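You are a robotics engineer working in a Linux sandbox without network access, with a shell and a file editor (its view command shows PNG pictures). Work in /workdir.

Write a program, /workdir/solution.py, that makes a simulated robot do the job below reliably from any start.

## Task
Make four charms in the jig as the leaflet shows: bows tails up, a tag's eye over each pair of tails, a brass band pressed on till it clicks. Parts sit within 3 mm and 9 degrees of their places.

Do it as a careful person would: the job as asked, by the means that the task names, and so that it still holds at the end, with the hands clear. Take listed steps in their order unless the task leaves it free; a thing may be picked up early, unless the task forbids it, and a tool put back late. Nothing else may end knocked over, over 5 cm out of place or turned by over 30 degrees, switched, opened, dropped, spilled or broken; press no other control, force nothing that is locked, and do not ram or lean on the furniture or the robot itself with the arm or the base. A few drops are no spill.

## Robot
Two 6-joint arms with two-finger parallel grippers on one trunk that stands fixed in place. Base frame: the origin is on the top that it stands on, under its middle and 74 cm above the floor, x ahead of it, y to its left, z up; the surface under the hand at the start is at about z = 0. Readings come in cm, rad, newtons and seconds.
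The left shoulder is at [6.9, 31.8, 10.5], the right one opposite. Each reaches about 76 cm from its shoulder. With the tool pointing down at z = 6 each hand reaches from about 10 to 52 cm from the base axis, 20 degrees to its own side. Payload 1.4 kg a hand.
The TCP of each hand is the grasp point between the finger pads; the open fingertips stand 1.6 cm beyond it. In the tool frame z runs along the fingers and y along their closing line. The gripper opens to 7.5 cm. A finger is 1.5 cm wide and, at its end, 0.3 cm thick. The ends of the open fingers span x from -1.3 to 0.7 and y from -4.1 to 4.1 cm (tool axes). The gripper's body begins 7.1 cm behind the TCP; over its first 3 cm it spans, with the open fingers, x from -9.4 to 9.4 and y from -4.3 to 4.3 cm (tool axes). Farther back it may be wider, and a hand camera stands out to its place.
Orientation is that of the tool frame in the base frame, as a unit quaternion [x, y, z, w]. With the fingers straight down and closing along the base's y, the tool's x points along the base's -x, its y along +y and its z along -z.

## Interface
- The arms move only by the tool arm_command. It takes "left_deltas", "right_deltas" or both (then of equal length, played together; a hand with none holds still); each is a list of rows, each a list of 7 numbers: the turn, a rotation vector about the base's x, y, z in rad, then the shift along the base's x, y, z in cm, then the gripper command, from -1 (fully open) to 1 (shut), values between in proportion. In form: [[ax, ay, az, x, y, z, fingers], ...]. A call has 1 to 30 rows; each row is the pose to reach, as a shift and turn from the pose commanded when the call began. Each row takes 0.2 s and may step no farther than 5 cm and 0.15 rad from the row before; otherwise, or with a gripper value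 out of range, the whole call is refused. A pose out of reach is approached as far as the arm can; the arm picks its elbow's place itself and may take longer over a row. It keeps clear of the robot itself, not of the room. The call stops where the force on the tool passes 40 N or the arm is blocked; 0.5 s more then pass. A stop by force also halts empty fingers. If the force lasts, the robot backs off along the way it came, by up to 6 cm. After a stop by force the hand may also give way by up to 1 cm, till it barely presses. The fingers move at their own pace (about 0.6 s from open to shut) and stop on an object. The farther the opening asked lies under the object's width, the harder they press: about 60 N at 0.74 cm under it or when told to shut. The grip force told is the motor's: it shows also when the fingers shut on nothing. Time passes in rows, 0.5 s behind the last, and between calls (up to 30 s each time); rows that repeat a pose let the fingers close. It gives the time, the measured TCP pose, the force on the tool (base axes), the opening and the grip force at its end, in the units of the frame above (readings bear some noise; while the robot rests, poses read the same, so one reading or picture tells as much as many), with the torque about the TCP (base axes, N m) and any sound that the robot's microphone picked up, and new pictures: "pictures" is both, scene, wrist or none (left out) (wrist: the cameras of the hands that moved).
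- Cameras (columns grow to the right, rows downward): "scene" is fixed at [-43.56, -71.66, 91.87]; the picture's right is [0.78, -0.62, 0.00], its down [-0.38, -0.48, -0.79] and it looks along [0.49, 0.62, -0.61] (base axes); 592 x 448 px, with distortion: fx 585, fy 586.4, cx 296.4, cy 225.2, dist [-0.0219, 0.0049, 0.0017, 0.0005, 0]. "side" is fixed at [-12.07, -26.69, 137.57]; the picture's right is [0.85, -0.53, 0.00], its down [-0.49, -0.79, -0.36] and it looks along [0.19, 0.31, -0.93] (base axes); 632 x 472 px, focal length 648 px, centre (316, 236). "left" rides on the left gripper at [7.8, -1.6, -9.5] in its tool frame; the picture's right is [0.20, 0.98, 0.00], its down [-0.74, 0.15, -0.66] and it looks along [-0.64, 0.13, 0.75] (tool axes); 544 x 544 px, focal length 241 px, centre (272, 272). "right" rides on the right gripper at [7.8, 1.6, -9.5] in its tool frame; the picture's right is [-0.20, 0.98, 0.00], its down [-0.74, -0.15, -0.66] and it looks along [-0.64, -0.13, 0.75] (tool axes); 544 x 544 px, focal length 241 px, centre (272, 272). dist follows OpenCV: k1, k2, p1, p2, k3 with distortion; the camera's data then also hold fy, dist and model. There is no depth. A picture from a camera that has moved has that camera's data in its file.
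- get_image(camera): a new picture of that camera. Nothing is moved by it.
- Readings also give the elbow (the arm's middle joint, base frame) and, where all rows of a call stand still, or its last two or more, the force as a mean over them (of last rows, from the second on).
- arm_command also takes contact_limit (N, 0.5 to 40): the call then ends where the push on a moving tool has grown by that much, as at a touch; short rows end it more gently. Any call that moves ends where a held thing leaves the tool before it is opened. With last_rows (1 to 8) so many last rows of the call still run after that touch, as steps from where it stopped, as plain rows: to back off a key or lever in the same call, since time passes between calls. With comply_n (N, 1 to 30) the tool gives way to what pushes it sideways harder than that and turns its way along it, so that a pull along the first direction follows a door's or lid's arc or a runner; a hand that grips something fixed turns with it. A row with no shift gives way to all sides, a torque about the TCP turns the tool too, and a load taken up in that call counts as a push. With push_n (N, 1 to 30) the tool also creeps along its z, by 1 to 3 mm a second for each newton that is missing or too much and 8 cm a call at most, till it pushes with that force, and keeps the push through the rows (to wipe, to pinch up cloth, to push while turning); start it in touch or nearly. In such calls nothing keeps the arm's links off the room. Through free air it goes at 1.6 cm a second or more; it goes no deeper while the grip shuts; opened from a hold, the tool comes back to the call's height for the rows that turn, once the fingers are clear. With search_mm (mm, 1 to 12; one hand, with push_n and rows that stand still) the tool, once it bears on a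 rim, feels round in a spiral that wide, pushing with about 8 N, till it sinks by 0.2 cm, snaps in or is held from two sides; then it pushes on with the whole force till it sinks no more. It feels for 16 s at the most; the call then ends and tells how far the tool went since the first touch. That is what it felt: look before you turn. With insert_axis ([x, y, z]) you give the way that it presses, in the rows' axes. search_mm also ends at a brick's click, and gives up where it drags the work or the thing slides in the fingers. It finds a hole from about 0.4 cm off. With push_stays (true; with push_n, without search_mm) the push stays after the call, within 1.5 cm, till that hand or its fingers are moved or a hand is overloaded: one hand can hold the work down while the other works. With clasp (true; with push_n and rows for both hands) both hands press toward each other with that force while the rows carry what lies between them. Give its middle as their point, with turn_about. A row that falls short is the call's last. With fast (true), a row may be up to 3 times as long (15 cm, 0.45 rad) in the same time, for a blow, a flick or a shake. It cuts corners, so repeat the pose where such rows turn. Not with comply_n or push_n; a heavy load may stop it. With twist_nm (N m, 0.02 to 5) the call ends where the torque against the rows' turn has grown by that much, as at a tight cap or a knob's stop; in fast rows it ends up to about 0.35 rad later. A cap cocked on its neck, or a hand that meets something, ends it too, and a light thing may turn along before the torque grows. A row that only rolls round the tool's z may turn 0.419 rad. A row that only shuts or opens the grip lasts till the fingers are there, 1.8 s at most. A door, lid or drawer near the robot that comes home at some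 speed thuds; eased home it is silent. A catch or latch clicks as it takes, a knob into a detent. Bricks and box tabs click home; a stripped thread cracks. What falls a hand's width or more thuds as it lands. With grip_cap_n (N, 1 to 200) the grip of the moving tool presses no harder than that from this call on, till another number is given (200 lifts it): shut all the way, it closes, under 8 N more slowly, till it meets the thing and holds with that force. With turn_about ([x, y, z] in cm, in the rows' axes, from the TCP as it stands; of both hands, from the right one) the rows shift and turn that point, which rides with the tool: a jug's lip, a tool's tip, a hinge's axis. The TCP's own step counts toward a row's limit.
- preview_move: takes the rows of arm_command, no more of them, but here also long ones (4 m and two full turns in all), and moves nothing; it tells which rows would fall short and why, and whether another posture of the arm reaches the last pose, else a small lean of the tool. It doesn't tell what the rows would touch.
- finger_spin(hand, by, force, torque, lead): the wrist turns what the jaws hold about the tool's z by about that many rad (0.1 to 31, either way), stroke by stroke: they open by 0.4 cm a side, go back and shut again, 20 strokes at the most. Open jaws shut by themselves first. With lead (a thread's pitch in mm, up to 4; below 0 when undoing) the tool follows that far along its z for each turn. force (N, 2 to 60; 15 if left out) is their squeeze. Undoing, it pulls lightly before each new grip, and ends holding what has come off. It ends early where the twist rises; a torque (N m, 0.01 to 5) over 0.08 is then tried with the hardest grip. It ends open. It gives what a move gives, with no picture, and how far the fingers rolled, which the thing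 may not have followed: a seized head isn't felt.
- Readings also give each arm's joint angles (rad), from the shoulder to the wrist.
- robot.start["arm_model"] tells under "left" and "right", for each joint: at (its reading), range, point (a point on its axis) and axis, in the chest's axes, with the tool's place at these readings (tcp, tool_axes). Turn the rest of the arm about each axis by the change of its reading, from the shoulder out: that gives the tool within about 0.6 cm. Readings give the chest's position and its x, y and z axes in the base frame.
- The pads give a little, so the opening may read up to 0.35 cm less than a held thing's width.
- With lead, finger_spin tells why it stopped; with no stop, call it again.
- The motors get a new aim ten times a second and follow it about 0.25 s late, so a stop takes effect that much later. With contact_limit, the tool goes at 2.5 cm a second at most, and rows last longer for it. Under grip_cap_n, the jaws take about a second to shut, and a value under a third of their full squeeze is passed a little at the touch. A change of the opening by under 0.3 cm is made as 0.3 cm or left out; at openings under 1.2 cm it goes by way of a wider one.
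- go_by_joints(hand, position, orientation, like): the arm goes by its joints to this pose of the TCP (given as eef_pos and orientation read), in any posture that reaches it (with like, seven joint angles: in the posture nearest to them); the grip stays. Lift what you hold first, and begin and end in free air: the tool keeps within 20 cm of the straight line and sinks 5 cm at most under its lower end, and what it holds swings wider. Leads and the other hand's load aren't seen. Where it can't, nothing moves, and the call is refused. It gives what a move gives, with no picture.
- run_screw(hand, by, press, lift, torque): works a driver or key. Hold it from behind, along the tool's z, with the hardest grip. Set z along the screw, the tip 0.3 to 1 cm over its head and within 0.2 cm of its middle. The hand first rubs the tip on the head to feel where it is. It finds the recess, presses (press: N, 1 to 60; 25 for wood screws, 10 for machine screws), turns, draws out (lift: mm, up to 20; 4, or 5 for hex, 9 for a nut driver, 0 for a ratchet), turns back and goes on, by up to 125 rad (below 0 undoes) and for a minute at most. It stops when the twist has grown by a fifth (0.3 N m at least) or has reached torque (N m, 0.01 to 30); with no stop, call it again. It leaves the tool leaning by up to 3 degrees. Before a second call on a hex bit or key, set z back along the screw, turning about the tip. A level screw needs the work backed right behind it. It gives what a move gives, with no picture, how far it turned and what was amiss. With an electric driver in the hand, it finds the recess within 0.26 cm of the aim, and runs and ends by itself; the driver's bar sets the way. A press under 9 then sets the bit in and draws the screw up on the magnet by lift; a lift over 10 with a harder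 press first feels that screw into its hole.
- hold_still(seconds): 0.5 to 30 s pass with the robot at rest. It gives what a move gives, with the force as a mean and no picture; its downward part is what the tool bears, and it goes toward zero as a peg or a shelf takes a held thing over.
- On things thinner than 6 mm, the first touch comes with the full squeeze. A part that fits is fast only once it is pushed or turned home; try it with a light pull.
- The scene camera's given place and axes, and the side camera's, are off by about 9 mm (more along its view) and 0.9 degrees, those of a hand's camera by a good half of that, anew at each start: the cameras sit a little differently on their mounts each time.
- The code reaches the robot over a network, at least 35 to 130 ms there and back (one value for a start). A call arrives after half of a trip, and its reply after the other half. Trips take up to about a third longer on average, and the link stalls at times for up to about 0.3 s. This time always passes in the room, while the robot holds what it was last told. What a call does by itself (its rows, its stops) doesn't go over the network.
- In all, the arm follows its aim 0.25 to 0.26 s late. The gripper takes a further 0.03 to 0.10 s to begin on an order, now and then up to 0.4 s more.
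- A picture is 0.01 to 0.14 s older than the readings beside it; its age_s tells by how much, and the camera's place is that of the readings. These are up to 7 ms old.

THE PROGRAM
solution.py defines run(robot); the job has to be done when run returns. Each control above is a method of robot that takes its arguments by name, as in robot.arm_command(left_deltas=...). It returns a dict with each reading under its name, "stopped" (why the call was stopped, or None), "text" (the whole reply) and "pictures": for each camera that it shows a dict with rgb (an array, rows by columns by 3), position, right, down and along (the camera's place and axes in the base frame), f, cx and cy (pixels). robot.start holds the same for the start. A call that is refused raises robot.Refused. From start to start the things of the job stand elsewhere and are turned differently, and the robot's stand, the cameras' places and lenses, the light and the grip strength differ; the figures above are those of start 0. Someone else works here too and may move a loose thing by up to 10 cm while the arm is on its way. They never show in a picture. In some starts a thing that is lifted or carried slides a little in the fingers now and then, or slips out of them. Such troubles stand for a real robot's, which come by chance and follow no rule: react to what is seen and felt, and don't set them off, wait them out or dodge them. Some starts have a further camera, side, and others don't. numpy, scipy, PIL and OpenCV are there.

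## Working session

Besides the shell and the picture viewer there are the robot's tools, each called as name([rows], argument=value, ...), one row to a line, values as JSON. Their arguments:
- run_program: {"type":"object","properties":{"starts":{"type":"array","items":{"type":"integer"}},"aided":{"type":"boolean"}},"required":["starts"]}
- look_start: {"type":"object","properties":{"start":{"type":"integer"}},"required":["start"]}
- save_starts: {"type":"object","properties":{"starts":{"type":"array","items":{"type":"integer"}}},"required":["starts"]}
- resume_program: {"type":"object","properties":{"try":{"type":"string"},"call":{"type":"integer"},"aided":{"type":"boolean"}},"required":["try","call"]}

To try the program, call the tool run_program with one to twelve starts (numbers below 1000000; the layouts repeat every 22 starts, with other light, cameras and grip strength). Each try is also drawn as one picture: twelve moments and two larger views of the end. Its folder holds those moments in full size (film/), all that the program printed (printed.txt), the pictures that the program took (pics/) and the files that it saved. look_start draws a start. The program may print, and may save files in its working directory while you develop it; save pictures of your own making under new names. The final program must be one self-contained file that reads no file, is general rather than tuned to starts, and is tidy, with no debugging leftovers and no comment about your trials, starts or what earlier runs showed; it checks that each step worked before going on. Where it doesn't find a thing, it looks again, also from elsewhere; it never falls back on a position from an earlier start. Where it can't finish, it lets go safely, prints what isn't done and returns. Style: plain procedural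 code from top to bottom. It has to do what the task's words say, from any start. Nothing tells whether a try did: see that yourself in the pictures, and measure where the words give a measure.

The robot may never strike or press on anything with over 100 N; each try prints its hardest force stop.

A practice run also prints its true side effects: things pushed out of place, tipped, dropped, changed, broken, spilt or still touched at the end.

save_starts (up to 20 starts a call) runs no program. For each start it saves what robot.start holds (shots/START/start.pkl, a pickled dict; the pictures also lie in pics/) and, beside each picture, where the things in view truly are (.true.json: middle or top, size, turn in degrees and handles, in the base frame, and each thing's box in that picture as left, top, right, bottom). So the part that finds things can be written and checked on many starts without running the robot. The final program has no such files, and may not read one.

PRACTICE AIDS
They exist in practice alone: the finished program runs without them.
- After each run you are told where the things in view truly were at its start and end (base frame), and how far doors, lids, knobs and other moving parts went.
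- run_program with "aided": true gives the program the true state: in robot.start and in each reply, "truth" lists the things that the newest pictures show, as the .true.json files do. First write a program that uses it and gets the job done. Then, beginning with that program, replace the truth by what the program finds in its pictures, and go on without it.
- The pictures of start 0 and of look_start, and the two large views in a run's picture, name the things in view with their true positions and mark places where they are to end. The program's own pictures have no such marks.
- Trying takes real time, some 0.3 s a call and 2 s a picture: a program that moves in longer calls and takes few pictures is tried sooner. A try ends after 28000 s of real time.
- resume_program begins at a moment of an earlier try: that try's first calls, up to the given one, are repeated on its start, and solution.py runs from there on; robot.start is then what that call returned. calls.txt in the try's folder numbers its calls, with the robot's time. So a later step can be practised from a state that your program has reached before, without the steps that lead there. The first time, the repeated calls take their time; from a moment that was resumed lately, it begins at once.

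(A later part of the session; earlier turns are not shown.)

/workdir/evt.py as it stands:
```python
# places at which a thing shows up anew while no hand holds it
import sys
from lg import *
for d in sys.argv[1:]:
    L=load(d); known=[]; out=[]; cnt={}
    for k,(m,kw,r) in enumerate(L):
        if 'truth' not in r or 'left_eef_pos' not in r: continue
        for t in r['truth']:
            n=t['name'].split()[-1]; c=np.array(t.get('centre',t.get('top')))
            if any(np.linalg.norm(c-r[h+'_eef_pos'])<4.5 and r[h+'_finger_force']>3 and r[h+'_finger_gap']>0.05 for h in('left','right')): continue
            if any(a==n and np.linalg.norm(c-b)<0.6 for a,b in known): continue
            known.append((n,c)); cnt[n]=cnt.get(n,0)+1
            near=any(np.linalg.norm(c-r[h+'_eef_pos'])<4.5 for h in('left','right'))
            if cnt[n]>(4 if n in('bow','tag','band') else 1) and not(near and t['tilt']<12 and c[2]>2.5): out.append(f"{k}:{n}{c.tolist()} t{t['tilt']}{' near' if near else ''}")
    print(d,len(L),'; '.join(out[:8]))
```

run_program(starts=[78,70,64,89,90,91,93,94,95,97,99,101], aided=true)

```text
start 78: the program ran to its end; ended at 435 s after 308 calls; force stops 0; side effects: none; picture: runs/019_start78/film.png
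truly, at the start (base frame, cm): stiff-tailed bow middle [11.3, 13.4, 2.8], turned -91.0 degrees; blank tag middle [30.5, -37.6, 2.0], turned -13.0 degrees; stiff-tailed bow middle [11.2, 6.2, 2.8], turned -91.0 degrees; blank tag middle [29.5, -41.9, 2.0], turned -13.0 degrees; stiff-tailed bow middle [17.7, 13.3, 2.8], turned -91.0 degrees; blank tag middle [28.6, -46.2, 2.0], turned -13.0 degrees; stiff-tailed bow middle [17.6, 6.1, 2.8], turned -91.0 degrees; blank tag middle [27.6, -50.4, 2.0], turned -13.0 degrees; brass crimp band middle [21.2, -62.8, 0.5], turned 169.0 degrees; brass crimp band middle [2.0, -53.0, 0.5], turned -68.0 degrees; tag rest middle [32.0, -44.7, 0.9], turned -103.0 degrees; leaflet middle [54.8, -11.9, 13.3], turned -90.0 degrees; red cord cone middle [63.6, 27.0, 8.4], turned -90.0 degrees; bow holder middle [14.4, 9.7, 0.8], turned -91.0 degrees; box of crimp bands middle [63.6, -59.0, 4.0], turned -96.0 degrees
truly, at the end (base frame, cm): stiff-tailed bow middle [26.9, -24.9, 2.8], turned -90.0 degrees; blank tag middle [25.0, -5.1, 2.8], turned 0.0 degrees; stiff-tailed bow middle [26.9, -11.7, 2.8], turned -90.0 degrees; blank tag middle [25.0, -11.7, 2.8], turned -1.0 degrees; stiff-tailed bow middle [26.9, -18.4, 2.8], turned 90.0 degrees; blank tag middle [25.0, -18.4, 2.8], turned 0.0 degrees; stiff-tailed bow middle [26.9, -5.1, 2.8], turned -90.0 degrees; blank tag middle [25.0, -24.9, 2.8], turned 0.0 degrees; brass crimp band middle [26.9, -24.9, 3.5], turned -98.0 degrees; brass crimp band middle [26.9, -18.4, 3.5], turned 47.0 degrees; tag rest middle [32.0, -44.7, 0.9], turned -103.0 degrees; bow holder middle [14.4, 9.7, 0.8], turned -91.0 degrees; red cord cone middle [63.6, 27.0, 8.4], turned -90.0 degrees
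20 RELAY band 11
121 TWIST bow 3 -7.44984017896235
144 BLOCKED bow 1 0.3 [ 0.13  -0.043  0.644] -0.0 -0.0
285 BLOCKED band 14 1.1 [-0.071 -0.035  0.562] 0.0 0.0
291 BLOCKED band 14 1.1 [-0.286 -0.091  0.554] 0.0 0.0
calls 309 real 1581 cpu 54

start 70: the program ran to its end; ended at 374 s after 271 calls; force stops 0; side effects: none; picture: runs/019_start70/film.png
truly, at the start (base frame, cm): stiff-tailed bow middle [27.0, 17.6, 2.8], turned -82.0 degrees; blank tag middle [22.1, -40.2, 2.0], turned -12.0 degrees; stiff-tailed bow middle [28.1, 10.5, 2.8], turned -82.0 degrees; blank tag middle [21.1, -44.5, 2.0], turned -12.0 degrees; stiff-tailed bow middle [33.4, 18.5, 2.8], turned -82.0 degrees; blank tag middle [20.2, -48.8, 2.0], turned -12.0 degrees; stiff-tailed bow middle [34.4, 11.4, 2.8], turned -82.0 degrees; blank tag middle [19.2, -53.1, 2.0], turned -12.0 degrees; brass crimp band middle [36.7, -22.6, 0.5], turned -96.0 degrees; brass crimp band middle [31.8, -25.1, 0.5], turned -37.0 degrees; brass crimp band middle [28.6, -33.3, 0.5], turned 101.0 degrees; brass crimp band middle [31.6, -21.0, 0.5], turned 78.0 degrees; bow holder middle [30.7, 14.5, 0.8], turned -82.0 degrees; red cord cone middle [63.6, 27.0, 8.4], turned -90.0 degrees; tag rest middle [23.6, -47.3, 0.9], turned -102.0 degrees; leaflet middle [53.9, -4.0, 13.3], turned -76.0 degrees
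truly, at the end (base frame, cm): stiff-tailed bow middle [26.9, -5.0, 2.8], turned -90.0 degrees; blank tag middle [25.1, -5.0, 2.8], turned 0.0 degrees; stiff-tailed bow middle [26.9, -11.7, 2.8], turned -90.0 degrees; blank tag middle [25.0, -11.7, 2.8], turned 0.0 degrees; stiff-tailed bow middle [26.9, -25.0, 2.8], turned -90.0 degrees; blank tag middle [25.0, -18.3, 2.8], turned -1.0 degrees; stiff-tailed bow middle [26.9, -18.3, 2.8], turned -90.0 degrees; blank tag middle [25.0, -24.9, 2.8], turned -3.0 degrees; brass crimp band middle [26.9, -18.3, 3.5], turned -96.0 degrees; brass crimp band middle [26.9, -5.0, 3.5], turned -40.0 degrees; brass crimp band middle [26.9, -25.0, 3.5], turned 130.0 degrees; brass crimp band middle [26.9, -11.7, 3.5], turned 86.0 degrees; tag rest middle [23.6, -47.3, 0.9], turned -102.0 degrees; bow holder middle [30.6, 14.5, 0.8], turned -82.0 degrees; red cord cone middle [63.6, 27.0, 8.4], turned -90.0 degrees
calls 272 real 1405 cpu 49

start 64: the program ran to its end; ended at 386 s after 274 calls; force stops 0; side effects: none; picture: runs/019_start64/film.png
truly, at the start (base frame, cm): stiff-tailed bow middle [14.0, 46.1, 2.8], turned -56.0 degrees; blank tag middle [19.5, -5.7, 2.0], turned -13.0 degrees; stiff-tailed bow middle [18.0, 40.1, 2.8], turned -56.0 degrees; blank tag middle [18.5, -10.0, 2.0], turned -13.0 degrees; stiff-tailed bow middle [19.3, 49.7, 2.8], turned -56.0 degrees; blank tag middle [17.5, -14.2, 2.0], turned -13.0 degrees; stiff-tailed bow middle [23.3, 43.7, 2.8], turned -56.0 degrees; blank tag middle [16.5, -18.5, 2.0], turned -13.0 degrees; brass crimp band middle [40.6, 8.1, 0.5], turned 35.0 degrees; brass crimp band middle [35.2, -13.7, 0.5], turned -104.0 degrees; brass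 crimp band middle [30.7, -32.7, 0.5], turned -2.0 degrees; brass crimp band middle [12.5, 15.9, 0.5], turned -166.0 degrees; box of crimp bands middle [63.6, -29.0, 4.0], turned -96.0 degrees; tag rest middle [20.9, -12.8, 0.9], turned -103.0 degrees; bow holder middle [18.6, 44.9, 0.8], turned -56.0 degrees; leaflet middle [54.4, 5.2, 13.3], turned -91.0 degrees
truly, at the end (base frame, cm): stiff-tailed bow middle [26.9, 11.8, 2.8], turned -90.0 degrees; blank tag middle [25.1, 24.9, 2.8], turned 0.0 degrees; stiff-tailed bow middle [26.9, 5.0, 2.8], turned -90.0 degrees; blank tag middle [25.0, 18.3, 2.8], turned 1.0 degrees; stiff-tailed bow middle [26.9, 18.3, 2.8], turned -90.0 degrees; blank tag middle [25.1, 11.7, 2.8], turned 0.0 degrees; stiff-tailed bow middle [26.9, 24.9, 2.8], turned -90.0 degrees; blank tag middle [25.0, 5.1, 2.8], turned -1.0 degrees; brass crimp band middle [26.9, 24.9, 3.5], turned 95.0 degrees; brass crimp band middle [26.9, 18.3, 3.5], turned -59.0 degrees; brass crimp band middle [26.9, 11.8, 3.5], turned -50.0 degrees; bow holder middle [18.6, 44.9, 0.8], turned -56.0 degrees; tag rest middle [20.9, -12.8, 0.9], turned -103.0 degrees; tape measure middle [13.6, -87.2, 0.9], turned -90.0 degrees; dish middle [27.1, -86.0, 1.3], turned 0.0 degrees
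calls 275 real 1403 cpu 48

start 89: the program ran to its end; ended at 577 s after 390 calls; force stops 0; side effects: none; picture: runs/019_start89/film.png
truly, at the start (base frame, cm): stiff-tailed bow middle [13.5, 44.7, 2.8], turned -74.0 degrees; blank tag middle [19.8, -11.0, 2.0], turned 17.0 degrees; stiff-tailed bow middle [15.4, 37.8, 2.8], turned -74.0 degrees; blank tag middle [21.1, -15.2, 2.0], turned 17.0 degrees; stiff-tailed bow middle [19.6, 46.5, 2.8], turned -74.0 degrees; blank tag middle [22.5, -19.4, 2.0], turned 17.0 degrees; stiff-tailed bow middle [21.6, 39.5, 2.8], turned -74.0 degrees; blank tag middle [23.8, -23.6, 2.0], turned 17.0 degrees; brass crimp band middle [39.2, -9.4, 0.5], turned -51.0 degrees; brass crimp band middle [34.7, 10.6, 0.5], turned 48.0 degrees; brass crimp band middle [33.3, 15.7, 0.5], turned -9.0 degrees; leaflet middle [52.3, 21.0, 13.3], turned -84.0 degrees; tag rest middle [24.7, -16.4, 0.9], turned -73.0 degrees; box of crimp bands middle [63.6, -29.0, 4.0], turned -96.0 degrees; bow holder middle [17.5, 42.1, 0.8], turned -74.0 degrees; red cord cone middle [63.6, 57.0, 8.4], turned -90.0 degrees
truly, at the end (base frame, cm): stiff-tailed bow middle [26.9, 11.7, 2.8], turned -90.0 degrees; blank tag middle [25.0, 24.9, 2.8], turned 0.0 degrees; stiff-tailed bow middle [26.9, 5.0, 2.8], turned 90.0 degrees; blank tag middle [25.0, 18.3, 2.8], turned -1.0 degrees; stiff-tailed bow middle [26.9, 18.2, 2.8], turned -90.0 degrees; blank tag middle [25.0, 11.7, 2.8], turned 1.0 degrees; stiff-tailed bow middle [26.9, 24.9, 2.8], turned -90.0 degrees; blank tag middle [25.0, 5.1, 2.8], turned -1.0 degrees; brass crimp band middle [26.9, 5.0, 3.5], turned -20.0 degrees; brass crimp band middle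 [26.9, 11.7, 3.5], turned -111.0 degrees; brass crimp band middle [26.9, 24.9, 3.5], turned 61.0 degrees; bow holder middle [17.5, 42.1, 0.8], turned -74.0 degrees; tag rest middle [24.7, -16.4, 0.9], turned -73.0 degrees; tape measure middle [13.6, -87.2, 0.9], turned -90.0 degrees; dish middle [27.1, -86.0, 1.3], turned 0.0 degrees
130 BLOCKED bow 2 0.6 [ 0.043 -0.102  0.669] -0.0 -0.0
136 BLOCKED bow 2 0 [-0.022  0.075  0.645] -0.0 -0.0
143 BLOCKED bow 2 0 [0.024 0.038 0.642] -0.0 -0.0
153 BLOCKED bow 2 0 [0.012 0.014 0.634] -0.0 -0.0
162 BLOCKED bow 2 0.6 [ 0.025 -0.05   0.777] -0.0 -0.0
174 BLOCKED bow 2 0 [-0.033  0.088  0.624] -0.0 -0.0
180 BLOCKED bow 2 0 [0.025 0.018 0.623] -0.0 -0.0
181 TROUBLE bow 3 the bow does not go in
217 TWIST bow 2 -11.803579092323506
222 BLOCKED bow 2 0 [0.054 0.027 0.819] -0.0 -0.0
224 TWIST bow 2 -6.8238795765194995
calls 391 real 1921 cpu 69

start 90: the program ran to its end; ended at 396 s after 300 calls; force stops 0; side effects: none; picture: runs/019_start90/film.png
truly, at the start (base frame, cm): stiff-tailed bow middle [29.5, 57.1, 2.8], turned -78.0 degrees; blank tag middle [30.2, 10.1, 2.0], turned 2.0 degrees; stiff-tailed bow middle [31.0, 50.0, 2.8], turned -78.0 degrees; blank tag middle [30.4, 5.7, 2.0], turned 2.0 degrees; stiff-tailed bow middle [35.7, 58.4, 2.8], turned -78.0 degrees; blank tag middle [30.6, 1.3, 2.0], turned 2.0 degrees; stiff-tailed bow middle [37.2, 51.4, 2.8], turned -78.0 degrees; blank tag middle [30.7, -3.1, 2.0], turned 2.0 degrees; brass crimp band middle [15.9, 21.1, 1.3], turned -2.0 degrees; brass crimp band middle [27.6, 38.3, 0.5], turned 91.0 degrees; brass crimp band middle [26.8, 22.4, 0.5], turned -112.0 degrees; brass crimp band middle [30.0, 24.7, 0.5], turned 18.0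 degrees; leaflet middle [52.2, 30.2, 13.3], turned -90.0 degrees; box of crimp bands middle [58.6, -19.0, 4.0], turned -96.0 degrees; bow holder middle [33.3, 54.2, 0.8], turned -78.0 degrees; tag rest middle [33.5, 3.6, 0.9], turned -88.0 degrees
truly, at the end (base frame, cm): stiff-tailed bow middle [21.9, 28.2, 2.8], turned -90.0 degrees; blank tag middle [20.0, 34.8, 2.8], turned 0.0 degrees; stiff-tailed bow middle [21.9, 34.9, 2.8], turned -90.0 degrees; blank tag middle [20.1, 28.3, 2.8], turned 0.0 degrees; stiff-tailed bow middle [21.9, 15.1, 2.8], turned -90.0 degrees; blank tag middle [20.0, 21.7, 2.8], turned 0.0 degrees; stiff-tailed bow middle [21.9, 21.7, 2.8], turned -90.0 degrees; blank tag middle [20.1, 15.1, 2.8], turned 0.0 degrees; brass crimp band middle [21.9, 15.1, 3.5], turned -38.0 degrees; brass crimp band middle [21.9, 21.7, 3.5], turned 55.0 degrees; brass crimp band middle [21.9, 28.2, 3.5], turned -84.0 degrees; brass crimp band middle [21.9, 34.9, 3.5], turned 10.0 degrees; bow holder middle [33.3, 54.2, 0.8], turned -78.0 degrees; dish middle [22.1, -76.0, 1.3], turned 0.0 degrees; tape measure middle [8.6, -77.2, 0.9], turned -90.0 degrees; leaflet middle [52.2, 30.2, 13.3], turned -90.0 degrees
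19 RELAY band 13
99 BLOCKED bow 1 0.3 [ 0.102 -0.038  0.672] 0.0 0.0
105 BLOCKED bow 1 0.3 [0.026 0.036 0.66 ] 0.0 0.0
111 BLOCKED bow 1 0.3 [ 0.103 -0.026  0.665] 0.0 0.0
117 BLOCKED bow 1 0.3 [-0.041 -0.008  0.667] 0.0 0.0
119 TWIST bow 1 7.506654881068412
calls 301 real 1492 cpu 55

start 91: the program ran to its end; ended at 408 s after 269 calls; force stops 0; side effects: none; picture: runs/019_start91/film.png
truly, at the start (base frame, cm): stiff-tailed bow middle [13.7, 6.8, 2.8], turned -122.0 degrees; blank tag middle [17.1, -37.3, 2.0], turned 0.0 degrees; stiff-tailed bow middle [9.8, 0.7, 2.8], turned -122.0 degrees; blank tag middle [17.2, -41.7, 2.0], turned 0.0 degrees; stiff-tailed bow middle [19.1, 3.4, 2.8], turned -122.0 degrees; blank tag middle [17.2, -46.1, 2.0], turned 0.0 degrees; stiff-tailed bow middle [15.2, -2.7, 2.8], turned -122.0 degrees; blank tag middle [17.2, -50.5, 2.0], turned 0.0 degrees; brass crimp band middle [33.5, -54.0, 0.5], turned -3.0 degrees; brass crimp band middle [16.1, -12.9, 0.5], turned -177.0 degrees; brass crimp band middle [32.4, -22.6, 0.5], turned 178.0 degrees; tag rest middle [20.2, -43.8, 0.9], turned -90.0 degrees; red cord cone middle [63.6, 27.0, 8.4], turned -90.0 degrees; bow holder middle [14.5, 2.0, 0.8], turned -122.0 degrees; leaflet middle [49.7, -9.2, 13.3], turned -102.0 degrees
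truly, at the end (base frame, cm): stiff-tailed bow middle [26.9, -5.1, 2.8], turned 90.0 degrees; blank tag middle [25.0, -24.9, 2.8], turned -1.0 degrees; stiff-tailed bow middle [26.9, -25.0, 2.8], turned -90.0 degrees; blank tag middle [25.0, -5.1, 2.8], turned 1.0 degrees; stiff-tailed bow middle [26.9, -18.3, 2.8], turned 90.0 degrees; blank tag middle [25.0, -11.7, 2.8], turned -1.0 degrees; stiff-tailed bow middle [26.9, -11.7, 2.8], turned 90.0 degrees; blank tag middle [25.0, -18.3, 2.8], turned -1.0 degrees; brass crimp band middle [26.9, -25.0, 3.5], turned 130.0 degrees; brass crimp band middle [26.9, -18.3, 3.5], turned -133.0 degrees; tag rest middle [20.2, -43.8, 0.9], turned -90.0 degrees; bow holder middle [14.5, 2.0, 0.8], turned -122.0 degrees; red cord cone middle [63.6, 27.0, 8.4], turned -90.0 degrees
calls 270 real 1455 cpu 58

start 93: the program ran to its end; ended at 429 s after 288 calls; force stops 0; side effects: none; picture: runs/019_start93/film.png
truly, at the start (base frame, cm): stiff-tailed bow middle [24.5, 36.1, 2.8], turned -65.0 degrees; blank tag middle [22.7, -18.8, 2.0], turned -21.0 degrees; stiff-tailed bow middle [27.5, 29.6, 2.8], turned -65.0 degrees; blank tag middle [21.1, -22.9, 2.0], turned -21.0 degrees; stiff-tailed bow middle [30.3, 38.8, 2.8], turned -65.0 degrees; blank tag middle [19.6, -27.0, 2.0], turned -21.0 degrees; stiff-tailed bow middle [33.3, 32.2, 2.8], turned -65.0 degrees; blank tag middle [18.0, -31.1, 2.0], turned -21.0 degrees; brass crimp band middle [33.1, -5.0, 0.5], turned 41.0 degrees; brass crimp band middle [51.5, -23.9, 0.5], turned 145.0 degrees; brass crimp band middle [36.9, -24.6, 0.5], turned 9.0 degrees; brass crimp band middle [34.3, 10.1, 0.5], turned -177.0 degrees; bow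 holder middle [28.9, 34.2, 0.8], turned -65.0 degrees; tag rest middle [23.2, -26.0, 0.9], turned -111.0 degrees; leaflet middle [52.3, 6.4, 13.3], turned -98.0 degrees; box of crimp bands middle [63.6, -39.0, 4.0], turned -96.0 degrees
truly, at the end (base frame, cm): stiff-tailed bow middle [26.9, 8.4, 2.8], turned -90.0 degrees; blank tag middle [25.0, 1.7, 2.8], turned 1.0 degrees; stiff-tailed bow middle [26.9, -4.8, 2.8], turned -90.0 degrees; blank tag middle [25.0, 14.9, 2.8], turned -1.0 degrees; stiff-tailed bow middle [26.9, 14.8, 2.8], turned -90.0 degrees; blank tag middle [25.0, 8.3, 2.8], turned 0.0 degrees; stiff-tailed bow middle [26.9, 1.7, 2.8], turned -90.0 degrees; blank tag middle [25.0, -4.9, 2.8], turned 0.0 degrees; brass crimp band middle [26.9, 14.8, 3.5], turned -5.0 degrees; brass crimp band middle [26.9, -4.8, 3.5], turned 172.0 degrees; brass crimp band middle [26.9, 8.4, 3.5], turned -38.0 degrees; brass crimp band middle [26.9, 1.7, 3.5], turned -122.0 degrees; bow holder middle [28.8, 34.2, 0.8], turned -65.0 degrees; tag rest middle [23.2, -26.0, 0.9], turned -111.0 degrees
53 GONE band 14
54 REPLAN band 14
calls 289 real 1548 cpu 51

start 94: the program ran to its end; ended at 420 s after 283 calls; force stops 0; side effects: none; picture: runs/019_start94/film.png
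truly, at the start (base frame, cm): stiff-tailed bow middle [19.3, 14.3, 2.8], turned -77.0 degrees; blank tag middle [16.8, -39.2, 2.0], turned -20.0 degrees; stiff-tailed bow middle [20.8, 7.3, 2.8], turned -77.0 degrees; blank tag middle [15.4, -43.4, 2.0], turned -20.0 degrees; stiff-tailed bow middle [25.5, 15.7, 2.8], turned -77.0 degrees; blank tag middle [13.9, -47.5, 2.0], turned -20.0 degrees; stiff-tailed bow middle [27.1, 8.7, 2.8], turned -77.0 degrees; blank tag middle [12.4, -51.6, 2.0], turned -20.0 degrees; brass crimp band middle [17.8, -64.0, 0.5], turned 11.0 degrees; brass crimp band middle [39.2, -43.9, 0.5], turned -9.0 degrees; brass crimp band middle [33.2, -16.5, 0.5], turned -9.0 degrees; brass crimp band middle [33.2, -19.7, 0.5], turned 120.0 degrees; leaflet middle [57.1, -14.0, 13.3], turned -96.0 degrees; red cord cone middle [63.6, 27.0, 8.4], turned -90.0 degrees; bow holder middle [23.2, 11.5, 0.8], turned -77.0 degrees; tag rest middle [17.4, -46.4, 0.9], turned -110.0 degrees
truly, at the end (base frame, cm): stiff-tailed bow middle [26.9, -18.2, 2.8], turned 90.0 degrees; blank tag middle [25.0, -24.9, 2.8], turned -1.0 degrees; stiff-tailed bow middle [26.9, -5.1, 2.8], turned -90.0 degrees; blank tag middle [25.1, -5.1, 2.8], turned 0.0 degrees; stiff-tailed bow middle [26.9, -11.6, 2.8], turned -90.0 degrees; blank tag middle [25.0, -11.6, 2.8], turned 0.0 degrees; stiff-tailed bow middle [26.9, -24.9, 2.8], turned 90.0 degrees; blank tag middle [25.0, -18.2, 2.8], turned 0.0 degrees; brass crimp band middle [26.9, -24.9, 3.5], turned 98.0 degrees; brass crimp band middle [26.9, -18.2, 3.5], turned 37.0 degrees; brass crimp band middle [26.9, -5.1, 3.5], turned -24.0 degrees; brass crimp band middle [26.9, -11.6, 3.5], turned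 101.0 degrees; tag rest middle [17.4, -46.4, 0.9], turned -110.0 degrees; bow holder middle [23.1, 11.5, 0.8], turned -77.0 degrees; red cord cone middle [63.6, 27.0, 8.4], turned -90.0 degrees
73 TROUBLE bow 1 the holder is not where it was
99 BLOCKED bow 3 0 [-0.046  0.005  0.604] -0.0 -0.0
calls 284 real 1491 cpu 57

start 95: the program ran to its end; ended at 375 s after 268 calls; force stops 0; side effects: none; picture: runs/019_start95/film.png
truly, at the start (base frame, cm): stiff-tailed bow middle [24.2, 30.9, 2.8], turned -123.0 degrees; blank tag middle [25.4, -29.9, 2.0], turned -23.0 degrees; stiff-tailed bow middle [20.3, 24.8, 2.8], turned -123.0 degrees; blank tag middle [23.7, -34.0, 2.0], turned -23.0 degrees; stiff-tailed bow middle [29.6, 27.4, 2.8], turned -123.0 degrees; blank tag middle [21.9, -38.0, 2.0], turned -23.0 degrees; stiff-tailed bow middle [25.7, 21.3, 2.8], turned -123.0 degrees; blank tag middle [20.2, -42.1, 2.0], turned -23.0 degrees; brass crimp band middle [32.6, -16.9, 0.5], turned 128.0 degrees; brass crimp band middle [9.0, -0.6, 0.5], turned 5.0 degrees; brass crimp band middle [27.1, -22.9, 0.5], turned -92.0 degrees; brass crimp band middle [41.4, -49.4, 0.5], turned 38.0 degrees; leaflet middle [49.9, -9.9, 13.3], turned -94.0 degrees; bow holder middle [25.0, 26.1, 0.8], turned -123.0 degrees; tag rest middle [25.6, -37.2, 0.9], turned -113.0 degrees; red cord cone middle [63.6, 37.0, 8.4], turned -90.0 degrees
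truly, at the end (base frame, cm): stiff-tailed bow middle [26.9, -8.3, 2.8], turned -90.0 degrees; blank tag middle [25.0, -8.3, 2.8], turned 0.0 degrees; stiff-tailed bow middle [26.9, -14.8, 2.8], turned -90.0 degrees; blank tag middle [25.0, 4.9, 2.8], turned 0.0 degrees; stiff-tailed bow middle [26.9, -1.6, 2.8], turned -90.0 degrees; blank tag middle [25.0, -14.9, 2.8], turned 2.0 degrees; stiff-tailed bow middle [26.9, 4.9, 2.8], turned -90.0 degrees; blank tag middle [25.0, -1.6, 2.8], turned 0.0 degrees; brass crimp band middle [26.9, -14.9, 3.6], turned -24.0 degrees; brass crimp band middle [26.9, 4.9, 3.5], turned -110.0 degrees; tag rest middle [25.6, -37.2, 0.9], turned -113.0 degrees; bow holder middle [25.0, 26.1, 0.8], turned -123.0 degrees; red cord cone middle [63.6, 37.0, 8.4], turned -90.0 degrees
calls 269 real 1381 cpu 48

start 97: the program ran to its end; ended at 421 s after 283 calls; force stops 0; side effects: none; picture: runs/019_start97/film.png
truly, at the start (base frame, cm): stiff-tailed bow middle [18.4, 44.8, 2.8], turned -56.0 degrees; blank tag middle [12.6, -8.6, 2.0], turned 3.0 degrees; stiff-tailed bow middle [22.4, 38.8, 2.8], turned -56.0 degrees; blank tag middle [12.8, -13.0, 2.0], turned 3.0 degrees; stiff-tailed bow middle [23.7, 48.3, 2.8], turned -56.0 degrees; blank tag middle [13.1, -17.4, 2.0], turned 3.0 degrees; stiff-tailed bow middle [27.7, 42.4, 2.8], turned -56.0 degrees; blank tag middle [13.3, -21.8, 2.0], turned 3.0 degrees; brass crimp band middle [5.1, -14.2, 0.5], turned 91.0 degrees; brass crimp band middle [11.8, 16.1, 0.5], turned 12.0 degrees; brass crimp band middle [29.4, 16.6, 0.5], turned -149.0 degrees; brass crimp band middle [36.5, -23.0, 0.5], turned 30.0 degrees; bow holder middle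 [23.0, 43.6, 0.8], turned -56.0 degrees; box of crimp bands middle [58.6, -29.0, 4.0], turned -96.0 degrees; leaflet middle [44.1, 2.7, 13.3], turned -97.0 degrees; tag rest middle [16.0, -15.0, 0.9], turned -87.0 degrees
truly, at the end (base frame, cm): stiff-tailed bow middle [21.9, 5.2, 2.8], turned -90.0 degrees; blank tag middle [20.1, 24.9, 2.8], turned 0.0 degrees; stiff-tailed bow middle [21.9, 18.4, 2.8], turned -90.0 degrees; blank tag middle [20.0, 18.3, 2.8], turned 0.0 degrees; stiff-tailed bow middle [21.9, 11.7, 2.8], turned -90.0 degrees; blank tag middle [20.0, 11.7, 2.8], turned -1.0 degrees; stiff-tailed bow middle [21.9, 24.9, 2.8], turned -90.0 degrees; blank tag middle [20.0, 5.1, 2.8], turned 1.0 degrees; brass crimp band middle [21.9, 5.2, 3.5], turned 80.0 degrees; brass crimp band middle [21.9, 11.7, 3.5], turned 26.0 degrees; brass crimp band middle [21.9, 24.9, 3.5], turned -109.0 degrees; brass crimp band middle [21.9, 18.4, 3.5], turned 54.0 degrees; bow holder middle [23.0, 43.6, 0.8], turned -56.0 degrees; tag rest middle [16.0, -15.0, 0.9], turned -87.0 degrees; dish middle [22.1, -86.0, 1.3], turned 0.0 degrees
202 BLOCKED band 17 1.1 [0.206 0.204 0.918] 0.0 0.0
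calls 284 real 1544 cpu 52

start 99: the program ran to its end; ended at 391 s after 272 calls; force stops 0; side effects: none; picture: runs/019_start99/film.png
truly, at the start (base frame, cm): stiff-tailed bow middle [12.8, 8.8, 2.8], turned -61.0 degrees; blank tag middle [29.9, -38.0, 2.0], turned 1.0 degrees; stiff-tailed bow middle [16.3, 2.6, 2.8], turned -61.0 degrees; blank tag middle [30.0, -42.4, 2.0], turned 1.0 degrees; stiff-tailed bow middle [18.4, 12.0, 2.8], turned -61.0 degrees; blank tag middle [30.1, -46.8, 2.0], turned 1.0 degrees; stiff-tailed bow middle [21.9, 5.7, 2.8], turned -61.0 degrees; blank tag middle [30.3, -51.2, 2.0], turned 1.0 degrees; brass crimp band middle [36.2, -31.3, 0.5], turned 132.0 degrees; brass crimp band middle [14.2, -9.8, 0.5], turned 106.0 degrees; brass crimp band middle [33.3, -26.5, 0.5], turned 125.0 degrees; brass crimp band middle [28.9, -24.7, 1.3], turned 66.0 degrees; leaflet middle [51.7, -7.1, 13.3], turned -98.0 degrees; red cord cone middle [63.6, 27.0, 8.4], turned -90.0 degrees; tag rest middle [33.1, -44.5, 0.9], turned -89.0 degrees; bow holder middle [17.4, 7.3, 0.8], turned -61.0 degrees
truly, at the end (base frame, cm): stiff-tailed bow middle [26.9, -18.3, 2.8], turned -90.0 degrees; blank tag middle [25.1, -5.1, 2.8], turned 0.0 degrees; stiff-tailed bow middle [26.9, -11.7, 2.8], turned -90.0 degrees; blank tag middle [25.0, -11.7, 2.8], turned -1.0 degrees; stiff-tailed bow middle [26.9, -24.9, 2.8], turned -90.0 degrees; blank tag middle [25.1, -18.3, 2.8], turned 0.0 degrees; stiff-tailed bow middle [26.9, -5.0, 2.8], turned -90.0 degrees; blank tag middle [25.0, -24.9, 2.8], turned 0.0 degrees; brass crimp band middle [26.9, -5.0, 3.5], turned 172.0 degrees; brass crimp band middle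 [26.9, -24.9, 3.5], turned 41.0 degrees; brass crimp band middle [26.9, -18.3, 3.5], turned 94.0 degrees; brass crimp band middle [26.9, -11.7, 3.5], turned 68.0 degrees; tag rest middle [33.1, -44.5, 0.9], turned -89.0 degrees; bow holder middle [17.4, 7.2, 0.8], turned -61.0 degrees; red cord cone middle [63.6, 27.0, 8.4], turned -90.0 degrees
17 RELAY band 13
calls 273 real 1435 cpu 60

start 101: the program ran to its end; ended at 409 s after 282 calls; force stops 0; side effects: none; picture: runs/019_start101/film.png
truly, at the start (base frame, cm): stiff-tailed bow middle [30.3, 56.3, 2.8], turned -123.0 degrees; blank tag middle [12.8, -4.4, 2.0], turned -4.0 degrees; stiff-tailed bow middle [26.4, 50.2, 2.8], turned -123.0 degrees; blank tag middle [12.5, -8.8, 2.0], turned -4.0 degrees; stiff-tailed bow middle [35.7, 52.8, 2.8], turned -123.0 degrees; blank tag middle [12.2, -13.2, 2.0], turned -4.0 degrees; stiff-tailed bow middle [31.8, 46.7, 2.8], turned -123.0 degrees; blank tag middle [11.9, -17.6, 2.0], turned -4.0 degrees; brass crimp band middle [42.0, -12.3, 0.5], turned 44.0 degrees; bow holder middle [31.1, 51.5, 0.8], turned -123.0 degrees; box of crimp bands middle [63.6, -24.0, 4.0], turned -96.0 degrees; tag rest middle [15.3, -11.2, 0.9], turned -94.0 degrees; leaflet middle [55.4, 12.0, 13.3], turned -86.0 degrees; red cord cone middle [63.6, 62.0, 8.4], turned -90.0 degrees
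truly, at the end (base frame, cm): stiff-tailed bow middle [26.9, 10.2, 2.8], turned -90.0 degrees; blank tag middle [25.0, 23.2, 2.8], turned 0.0 degrees; stiff-tailed bow middle [26.9, 16.6, 2.8], turned -90.0 degrees; blank tag middle [25.0, 29.8, 2.8], turned 0.0 degrees; stiff-tailed bow middle [26.9, 23.2, 2.8], turned -90.0 degrees; blank tag middle [25.0, 16.6, 2.8], turned 0.0 degrees; stiff-tailed bow middle [26.9, 29.8, 2.8], turned -90.0 degrees; blank tag middle [25.0, 10.1, 2.8], turned 0.0 degrees; bow holder middle [31.1, 51.5, 0.8], turned -123.0 degrees; dish middle [27.1, -81.0, 1.3], turned 0.0 degrees; tag rest middle [15.3, -11.2, 0.9], turned -94.0 degrees
19 RELAY band 13
calls 283 real 1476 cpu 49
```

```bash
cd /workdir && cp -r src old/src_019 && cp solution.py old/solution_019.py && python3 evt.py runs/019_start* | cut -c1-300; cat lib.py | head -70; cat cu.py tru.py
```

```text
from lg import *
from geo import zoom
from montage import montage
import glob as _g, types
VERB=[True]
def trace(*a):
    if VERB[0]: print(*a)
for _f in sorted(_g.glob('/workdir/src/*.py')): exec(compile(open(_f).read(),_f,'exec'))
def views_from(L,ks,hands=HANDS):
    out=[]
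    for k in ks:
        r=dec(L[k][2])
        if 'time' in r: take_readings(r)
        for h in hands:
            if h in r['pictures']: v=view_of(h,r['pictures'][h]); v['k']=k; out.append(v)
    return out
def start_from(L): begin(types.SimpleNamespace(start=dec(L[0][2])))
def overlay(view,names,win=(0,0,544,400),s=2,mask=False):
    im=zoom(np.clip(255*(view['rgb']/255)**.8,0,255).astype(np.uint8),*win,s,0)
    for n in names:
        X=inv(camera_pose(view))@pose_of(n); P,N,C=outline(view,SHAPES[things[n]['kind']][1],X)
        if not len(P): continue
        keep=in_sight(view,pixels(view,apply(X,P)))&~behind(P,inv(X)[:3,3],SHAPES[things[n]['kind']][0])
        for u in pixels(view,apply(X,P[keep])): cv2.circle(im,tuple(((u+.5-win[:2])*s*4).astype(int)),5,(255,255,0) if things[n]['kind'] in('bow','tag','band') else (255,0,255),-1,cv2.LINE_AA,2)
    if mask:
        cs,_=cv2.findContours(gripper_mask(view).astype(np.uint8),cv2.RETR_LIST,cv2.CHAIN_APPROX_NONE)
        for c in cs: cv2.polylines(im,[((c+.5-win[:2])*s).astype(np.int32)],True,(0,255,255))
    return im
def xyy(T): return np.r_[T[:3,3],np.degrees(np.arctan2(T[1,0],T[0,0]))]
class Try:
    def __init__(s,d): s.L=load(d); s.S=pickle.load(open(f'runs/{d}/states.pkl','rb'))
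    def at(s,k,before=False,hand=None):
        """state after the program has digested reply k (or before), and the view of reply k"""
        t,a,w=pickle.loads(s.S[k-1 if before else k]); things.clear(); things.update(t); arms.clear(); arms.update(a); world.clear(); world.update(w)
        for h in HANDS: arms[h].setdefault('failed',[])
        world.setdefault('empty',[])
        r=dec(s.L[k][2])
        if 'time' in r: take_readings(r)
        hs=[h for h in HANDS if h in r['pictures'] and hand in (None,h)]
        return view_of(hs[0],r['pictures'][hs[0]]) if hs else None
def sheet(ims,out,n=3):
    ims=list(ims)
    while len(ims)%n and len(ims)>n: ims.append(ims[0]*0)
    cv2.imwrite(out,np.vstack([np.hstack(ims[i:i+n]) for i in range(0,len(ims),n)]))
def around(view,p,h):
    u=pixels(view,apply(inv(camera_pose(view)),p)); u=np.clip(np.rint(u).astype(int),h,544-h); return (u[0]-h,u[1]-h,u[0]+h,u[1]+h)
# close-ups: python3 cu.py run "k list" out [win] [scale]
from lg import *
from geo import zoom
import sys
L=load(sys.argv[1]); ks=eval(sys.argv[2]); win=eval(sys.argv[4]) if len(sys.argv)>4 else (190,150,350,310); s=int(sys.argv[5]) if len(sys.argv)>5 else 3
ims=[]
for k in ks:
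    r=dec(L[k][2])
    for h in ('left','right'):
        if h in r['pictures']:
            im=zoom(np.clip(255*(r['pictures'][h]['rgb']/255)**.7,0,255).astype(np.uint8),*win,s,0); cv2.putText(im,f'{k}{h[0]}',(4,18),0,.6,(255,255,0),2); ims.append(im)
n=max(1,1500//ims[0].shape[1])
while len(ims)%n and len(ims)>n: ims.append(ims[0]*0)
cv2.imwrite(sys.argv[3],np.vstack([np.hstack(ims[i:i+n]) for i in range(0,len(ims),n)]))
from lib import *
def truth_of(T,k,kind,p):
    c=[t for t in T.L[k][2].get('truth',[]) if t['name'].split()[-1]==kind]
    return min(c,key=lambda t:norm(np.array(t['centre'])-p)) if c else None
MID={'bow':2.0,'tag':.15,'band':.5}
def cmp(T,ks,name):
    kind=name.split()[0]
    for k in ks:
        T.at(k)
        if name not in things: continue
        P=pose_of(name); p=apply(P,(0,0,MID[kind])); t=truth_of(T,k,kind,p); h=things[name]['hand']
        if t: print(k,'est',p.round(2),round(np.degrees(yaw_of(P))),'true',t['centre'],t['yaw'],t['tilt'],'F',arms[h]['force'] if h else '', 'ax',tool_pose(h)[:3,2].round(2) if h else '')
if __name__=='__main__':
    import sys
    cmp(Try(sys.argv[1]),eval(sys.argv[2]),sys.argv[3])Traceback (most recent call last):
  File "/workdir/evt.py", line 5, in <module>
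    L=load(d); known=[]; out=[]; cnt={}
  File "/workdir/lg.py", line 5, in load
    return pickle.load(open(f'runs/{d}/log.pkl','rb'))
                       ~~~~^^^^^^^^^^^^^^^^^^^^^^^^^^
FileNotFoundError: [Errno 2] No such file or directory: 'runs/runs/019_start101/log.pkl'
```

```bash
cd /workdir && awk '$1>=112 && $1<=230' runs/019_start89/trace.txt | grep -v align | cut -c1-150 | head -130
```

```text
114 result bow 1 True [0.003 0.001 0.    0.102 0.031 0.002]
114 colour bow 8 1.0
114 plan bow 2 3 left 0.6642057835337327 [ 0. -0. -1.] [26.361  5.041  0.796]
114 travel left [15.151 37.865 10.5  ] 2
116 miss [-0.071 -0.007  0.021] [0.9 1.4 2.1] ['jig', 'holder', 'bow 2']
117 miss [-0.026 -0.031 -0.037] [0.6 0.6 1.3] ['jig', 'holder', 'bow 2']
118 miss [-0.021 -0.051 -0.125] [2.4 1.3 1.7] ['jig', 'holder', 'bow 2']
119 closed bow 2 0.22 [ 0.004  0.002 -0.003 -0.032 -0.002 -0.168]
121 travel left [26.349  5.063 10.5  ] 2
123 miss [-0.025 -0.063  0.12 ] [-0.5 -0.5  1.1] ['jig', 'rest']
123 twist 0.48 4.5 -30.186830006370062
124 miss [ 0.034 -0.103  0.129] [ 0.4 -0.2  1.9] ['jig', 'rest']
125 miss [ 0.045 -0.092  0.119] [-1.2  1.2  1.1] ['jig', 'rest']
126 miss [ 0.062 -0.08   0.114] [-0.9  0.4  0.6] ['jig', 'rest']
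127 miss [ 0.059 -0.078  0.111] [-1.   0.8  0.6] ['jig', 'rest']
128 miss [ 0.049 -0.078  0.114] [-0.5 -2.1  1.3] ['jig', 'rest']
129 miss [ 0.053 -0.077  0.106] [-0.5  1.1  0.2] ['jig', 'rest']
130 down bow 2 0.6 [ 0.043 -0.102  0.669] [ 1.2 -3.1  5.4]
130 BLOCKED bow 2 0.6 [ 0.043 -0.102  0.669] -0.0 -0.0
132 miss [ 0.016  0.078 -0.245] [-0.3  0.7 -2.7] ['jig', 'rest']
132 twist 0.5 4.5 -30.186830006370062
133 miss [ 0.048 -0.019  0.085] [ 2.  -0.6  0.7] ['jig', 'rest']
134 down bow 2 0.6 [-0.027  0.063  0.134] [0.5 0.  0.3]
135 down bow 2 0.3 [-0.017  0.081  0.342] [-1.   0.6  5.4]
136 down bow 2 0 [-0.022  0.075  0.645] [0.8 0.6 5.2]
136 BLOCKED bow 2 0 [-0.022  0.075  0.645] -0.0 -0.0
138 miss [-0.042  0.069 -0.19 ] [-2.   2.7 -1.4] ['jig', 'rest']
138 twist 0.51 4.5 -30.186830006370062
139 miss [0.018 0.009 0.156] [-1.7  2.7  0.8] ['jig', 'rest']
140 miss [0.002 0.036 0.074] [ 0.3 -0.7  1.5] ['jig', 'rest']
141 down bow 2 0.6 [0.023 0.032 0.051] [ 0.8 -0.1  2.9]
142 down bow 2 0.3 [0.02  0.029 0.348] [ 1.1 -0.9  3. ]
143 down bow 2 0 [0.024 0.038 0.642] [ 2.2 -1.8  6.7]
143 BLOCKED bow 2 0 [0.024 0.038 0.642] -0.0 -0.0
145 miss [-0.112 -0.214 -0.111] [-4.3  4.  -2.6] ['jig', 'rest']
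145 twist 0.51 4.5 -30.186830006370062
146 miss [-0.026  0.121  0.165] [-1.6  0.7 -0.6] ['jig', 'rest']
147 miss [0.005 0.074 0.127] [-0.8 -1.   1.5] ['jig', 'rest']
148 miss [0.    0.069 0.13 ] [0.  1.4 0.7] ['jig', 'rest']
149 miss [0.002 0.056 0.122] [ 0.6 -0.4  1.3] ['jig', 'rest']
150 miss [0.003 0.054 0.12 ] [-1.1 -0.2  0.6] ['jig', 'rest']
151 down bow 2 0.6 [0.01  0.014 0.047] [1.1 1.  2.3]
152 down bow 2 0.3 [0.008 0.011 0.343] [-0.4  1.3  3.7]
153 down bow 2 0 [0.012 0.014 0.634] [ 1.5 -1.   6.3]
153 BLOCKED bow 2 0 [0.012 0.014 0.634] -0.0 -0.0
155 miss [-0.041 -0.126 -0.048] [-0.7  1.1 -0.9] ['jig', 'rest']
155 twist 0.51 -1.5 -30.186830006370062
156 miss [ 0.011 -0.059  0.228] [ 0.2 -0.6  1.5] ['jig', 'rest']
157 miss [ 0.008 -0.042  0.22 ] [ 2.  -2.2  3. ] ['jig', 'rest']
158 miss [ 0.012 -0.047  0.214] [ 3.  -1.6  2.5] ['jig', 'rest']
159 miss [ 0.014 -0.048  0.211] [ 1.6 -1.   3.4] ['jig', 'rest']
160 miss [ 0.02  -0.056  0.203] [-0.3 -0.3  3.4] ['jig', 'rest']
161 miss [ 0.03  -0.026  0.189] [ 1.4 -2.3  2.3] ['jig', 'rest']
162 down bow 2 0.6 [ 0.025 -0.05   0.777] [ 2.7 -3.3 11.8]
162 BLOCKED bow 2 0.6 [ 0.025 -0.05   0.777] -0.0 -0.0
164 miss [-0.181 -0.121 -0.401] [ 0.3  0.6 -0.6] ['jig', 'rest']
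165 miss [ 0.029 -0.031  0.039] [ 4.1 -4.   0.2] ['jig', 'rest']
165 twist 0.52 -1.5 -30.186830006370062
166 miss [ 0.083 -0.085  0.201] [ 1.4 -2.5  1.6] ['jig', 'rest']
167 miss [ 0.087 -0.034  0.094] [ 0.6 -0.2  0.7] ['jig', 'rest']
168 miss [ 0.115 -0.044 -0.049] [-3.   3.1 -0.1] ['jig', 'rest']
169 miss [ 0.101 -0.049 -0.052] [ 3.1 -3.7  1.5] ['jig', 'rest']
170 miss [ 0.119 -0.029 -0.054] [-1.9  0.6 -1.6] ['jig', 'rest']
171 miss [ 0.095 -0.035 -0.072] [ 5.4 -3.9  0.8] ['jig', 'rest']
172 down bow 2 0.6 [-0.025  0.085  0.07 ] [ 1.3 -1.7  1. ]
173 down bow 2 0.3 [-0.033  0.083  0.329] [-1.6  1.8  3.8]
174 down bow 2 0 [-0.033  0.088  0.624] [0.7 0.4 5.1]
174 BLOCKED bow 2 0 [-0.033  0.088  0.624] -0.0 -0.0
176 miss [ 0.015  0.027 -0.107] [-1.   2.1 -0.6] ['jig', 'rest']
176 twist 0.53 -1.5 -30.186830006370062
177 miss [-0.01   0.052  0.117] [-0.7 -1.2  0.9] ['jig', 'rest']
178 down bow 2 0.6 [0.02  0.    0.029] [ 1.4 -0.4  2. ]
179 down bow 2 0.3 [0.022 0.007 0.329] [ 1.6 -2.4  4.2]
180 down bow 2 0 [0.025 0.018 0.623] [ 2.1 -1.5  7.4]
180 BLOCKED bow 2 0 [0.025 0.018 0.623] -0.0 -0.0
181 TROUBLE bow 3 the bow does not go in
183 travel left [32.484  5.035 10.5  ] 1
185 miss [ 0.043 -0.073  0.053] [ 3.3 -3.8  1.2] ['jig', 'rest']
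186 miss [-0.024  0.039  0.621] [ 2.5 -4.   6.8] ['jig', 'rest']
187 miss [-0.038  0.035  0.648] [ 2.9 -3.2  7.4] ['jig', 'rest']
190 travel left [12.84  48.794 16.   ] 1
191 travel right [ 17.472 -13.617  16.   ] 1
192 travel right [20.339 -9.521 20.   ] 1
193 travel right [ 25.696 -26.527  16.   ] 1
194 travel right [ 30.62  -25.659  20.   ] 1
195 travel right [ 23.321 -40.     16.   ] 1
196 travel right [ 27.651 -42.5    20.   ] 1
197 travel right [ 12.84  -48.794  16.   ] 1
198 travel right [ 14.551 -53.492  20.   ] 1
199 travel left [17.472 13.617 16.   ] 1
200 travel left [20.339  9.521 20.   ] 1
201 travel left [25.696 26.527 16.   ] 1
202 travel left [30.62  25.659 20.   ] 1
203 travel left [23.321 40.    16.   ] 1
204 travel left [27.651 42.5   20.   ] 1
205 travel left [12.84  48.794 16.   ] 1
206 travel left [14.551 53.492 20.   ] 1
207 parts band [(array([14.9, 27.1,  0. ]), 4), (array([32.6, 16. ,  0. ]), 5), (array([38.3, -9.8,  0. ]), 6)]
207 stray bow [32.83   4.434  0.   ] 0.6442416
207 stray bow [33.483  3.96   0.   ] 0.6841005
207 stray bow [32.927  4.474  0.   ] 0.69132143
207 stray bow [32.877  4.581  0.   ] 0.6927501
207 stray bow [60.97  55.708  0.   ] 0.61187124
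207 parts bow []
207 plan bow 2 3 right 0.3681049510468899 [-0.  0. -1.] [26.38   5.053  0.78 ]
207 travel right [32.528  5.046 10.499] 1
209 miss [ 0.155 -0.215 -0.377] [2.7 4.4 2.2] ['jig', 'bow 2']
210 miss [0.077 0.051 0.075] [4.9 7.8 1.9] ['jig', 'bow 2']
211 miss [-0.154  0.055  0.001] [2.4 1.5 1.3] ['jig', 'bow 2']
212 miss [ 0.028 -0.082 -0.021] [-3.2 -4.6 -0.5] ['jig', 'bow 2']
213 closed bow 2 0.2 [ 0.    -0.002 -0.01  -0.142 -0.066  0.018]
215 travel right [26.233  5.071 10.5  ] 1
217 miss [0.1   0.021 0.123] [4.3 5.5 2. ] ['jig', 'rest']
217 twist 0.74 -12.0 179.43725935982079
217 TWIST bow 2 -11.803579092323506
218 miss [ 0.196 -0.067  0.056] [-2.4 -2.3 -0.9] ['jig', 'rest']
219 miss [0.051 0.023 0.055] [ 0.1 -0.1  0.6] ['jig', 'rest']
220 down bow 2 0.6 [0.057 0.03  0.224] [2.8 2.6 4.1]
221 down bow 2 0.3 [0.06  0.025 0.519] [0.5 1.1 4.3]
222 down bow 2 0 [0.054 0.027 0.819] [1.6 0.6 7. ]
222 BLOCKED bow 2 0 [0.054 0.027 0.819] -0.0 -0.0
224 miss [ 0.052  0.013 -0.094] [-2.3 -2.2 -2.4] ['jig', 'rest']
224 twist 0.75 -3.0 -168.75916154785574
224 TWIST bow 2 -6.8238795765194995
225 miss [ 0.078 -0.022 -0.025] [3.8 4.5 0.5] ['jig']
226 miss [ 0.066 -0.002 -0.052] [ 0.6 -0.1  0.3] ['jig']
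227 down bow 2 0.6 [0.041 0.154 0.109] [4.8 4.9 3.8]
228 down bow 2 0.3 [0.135 0.183 0.3  ] [1.4 0.8 3.5]
229 down bow 2 0 [0.15  0.071 0.002] [1.4 0.  1.2]
```

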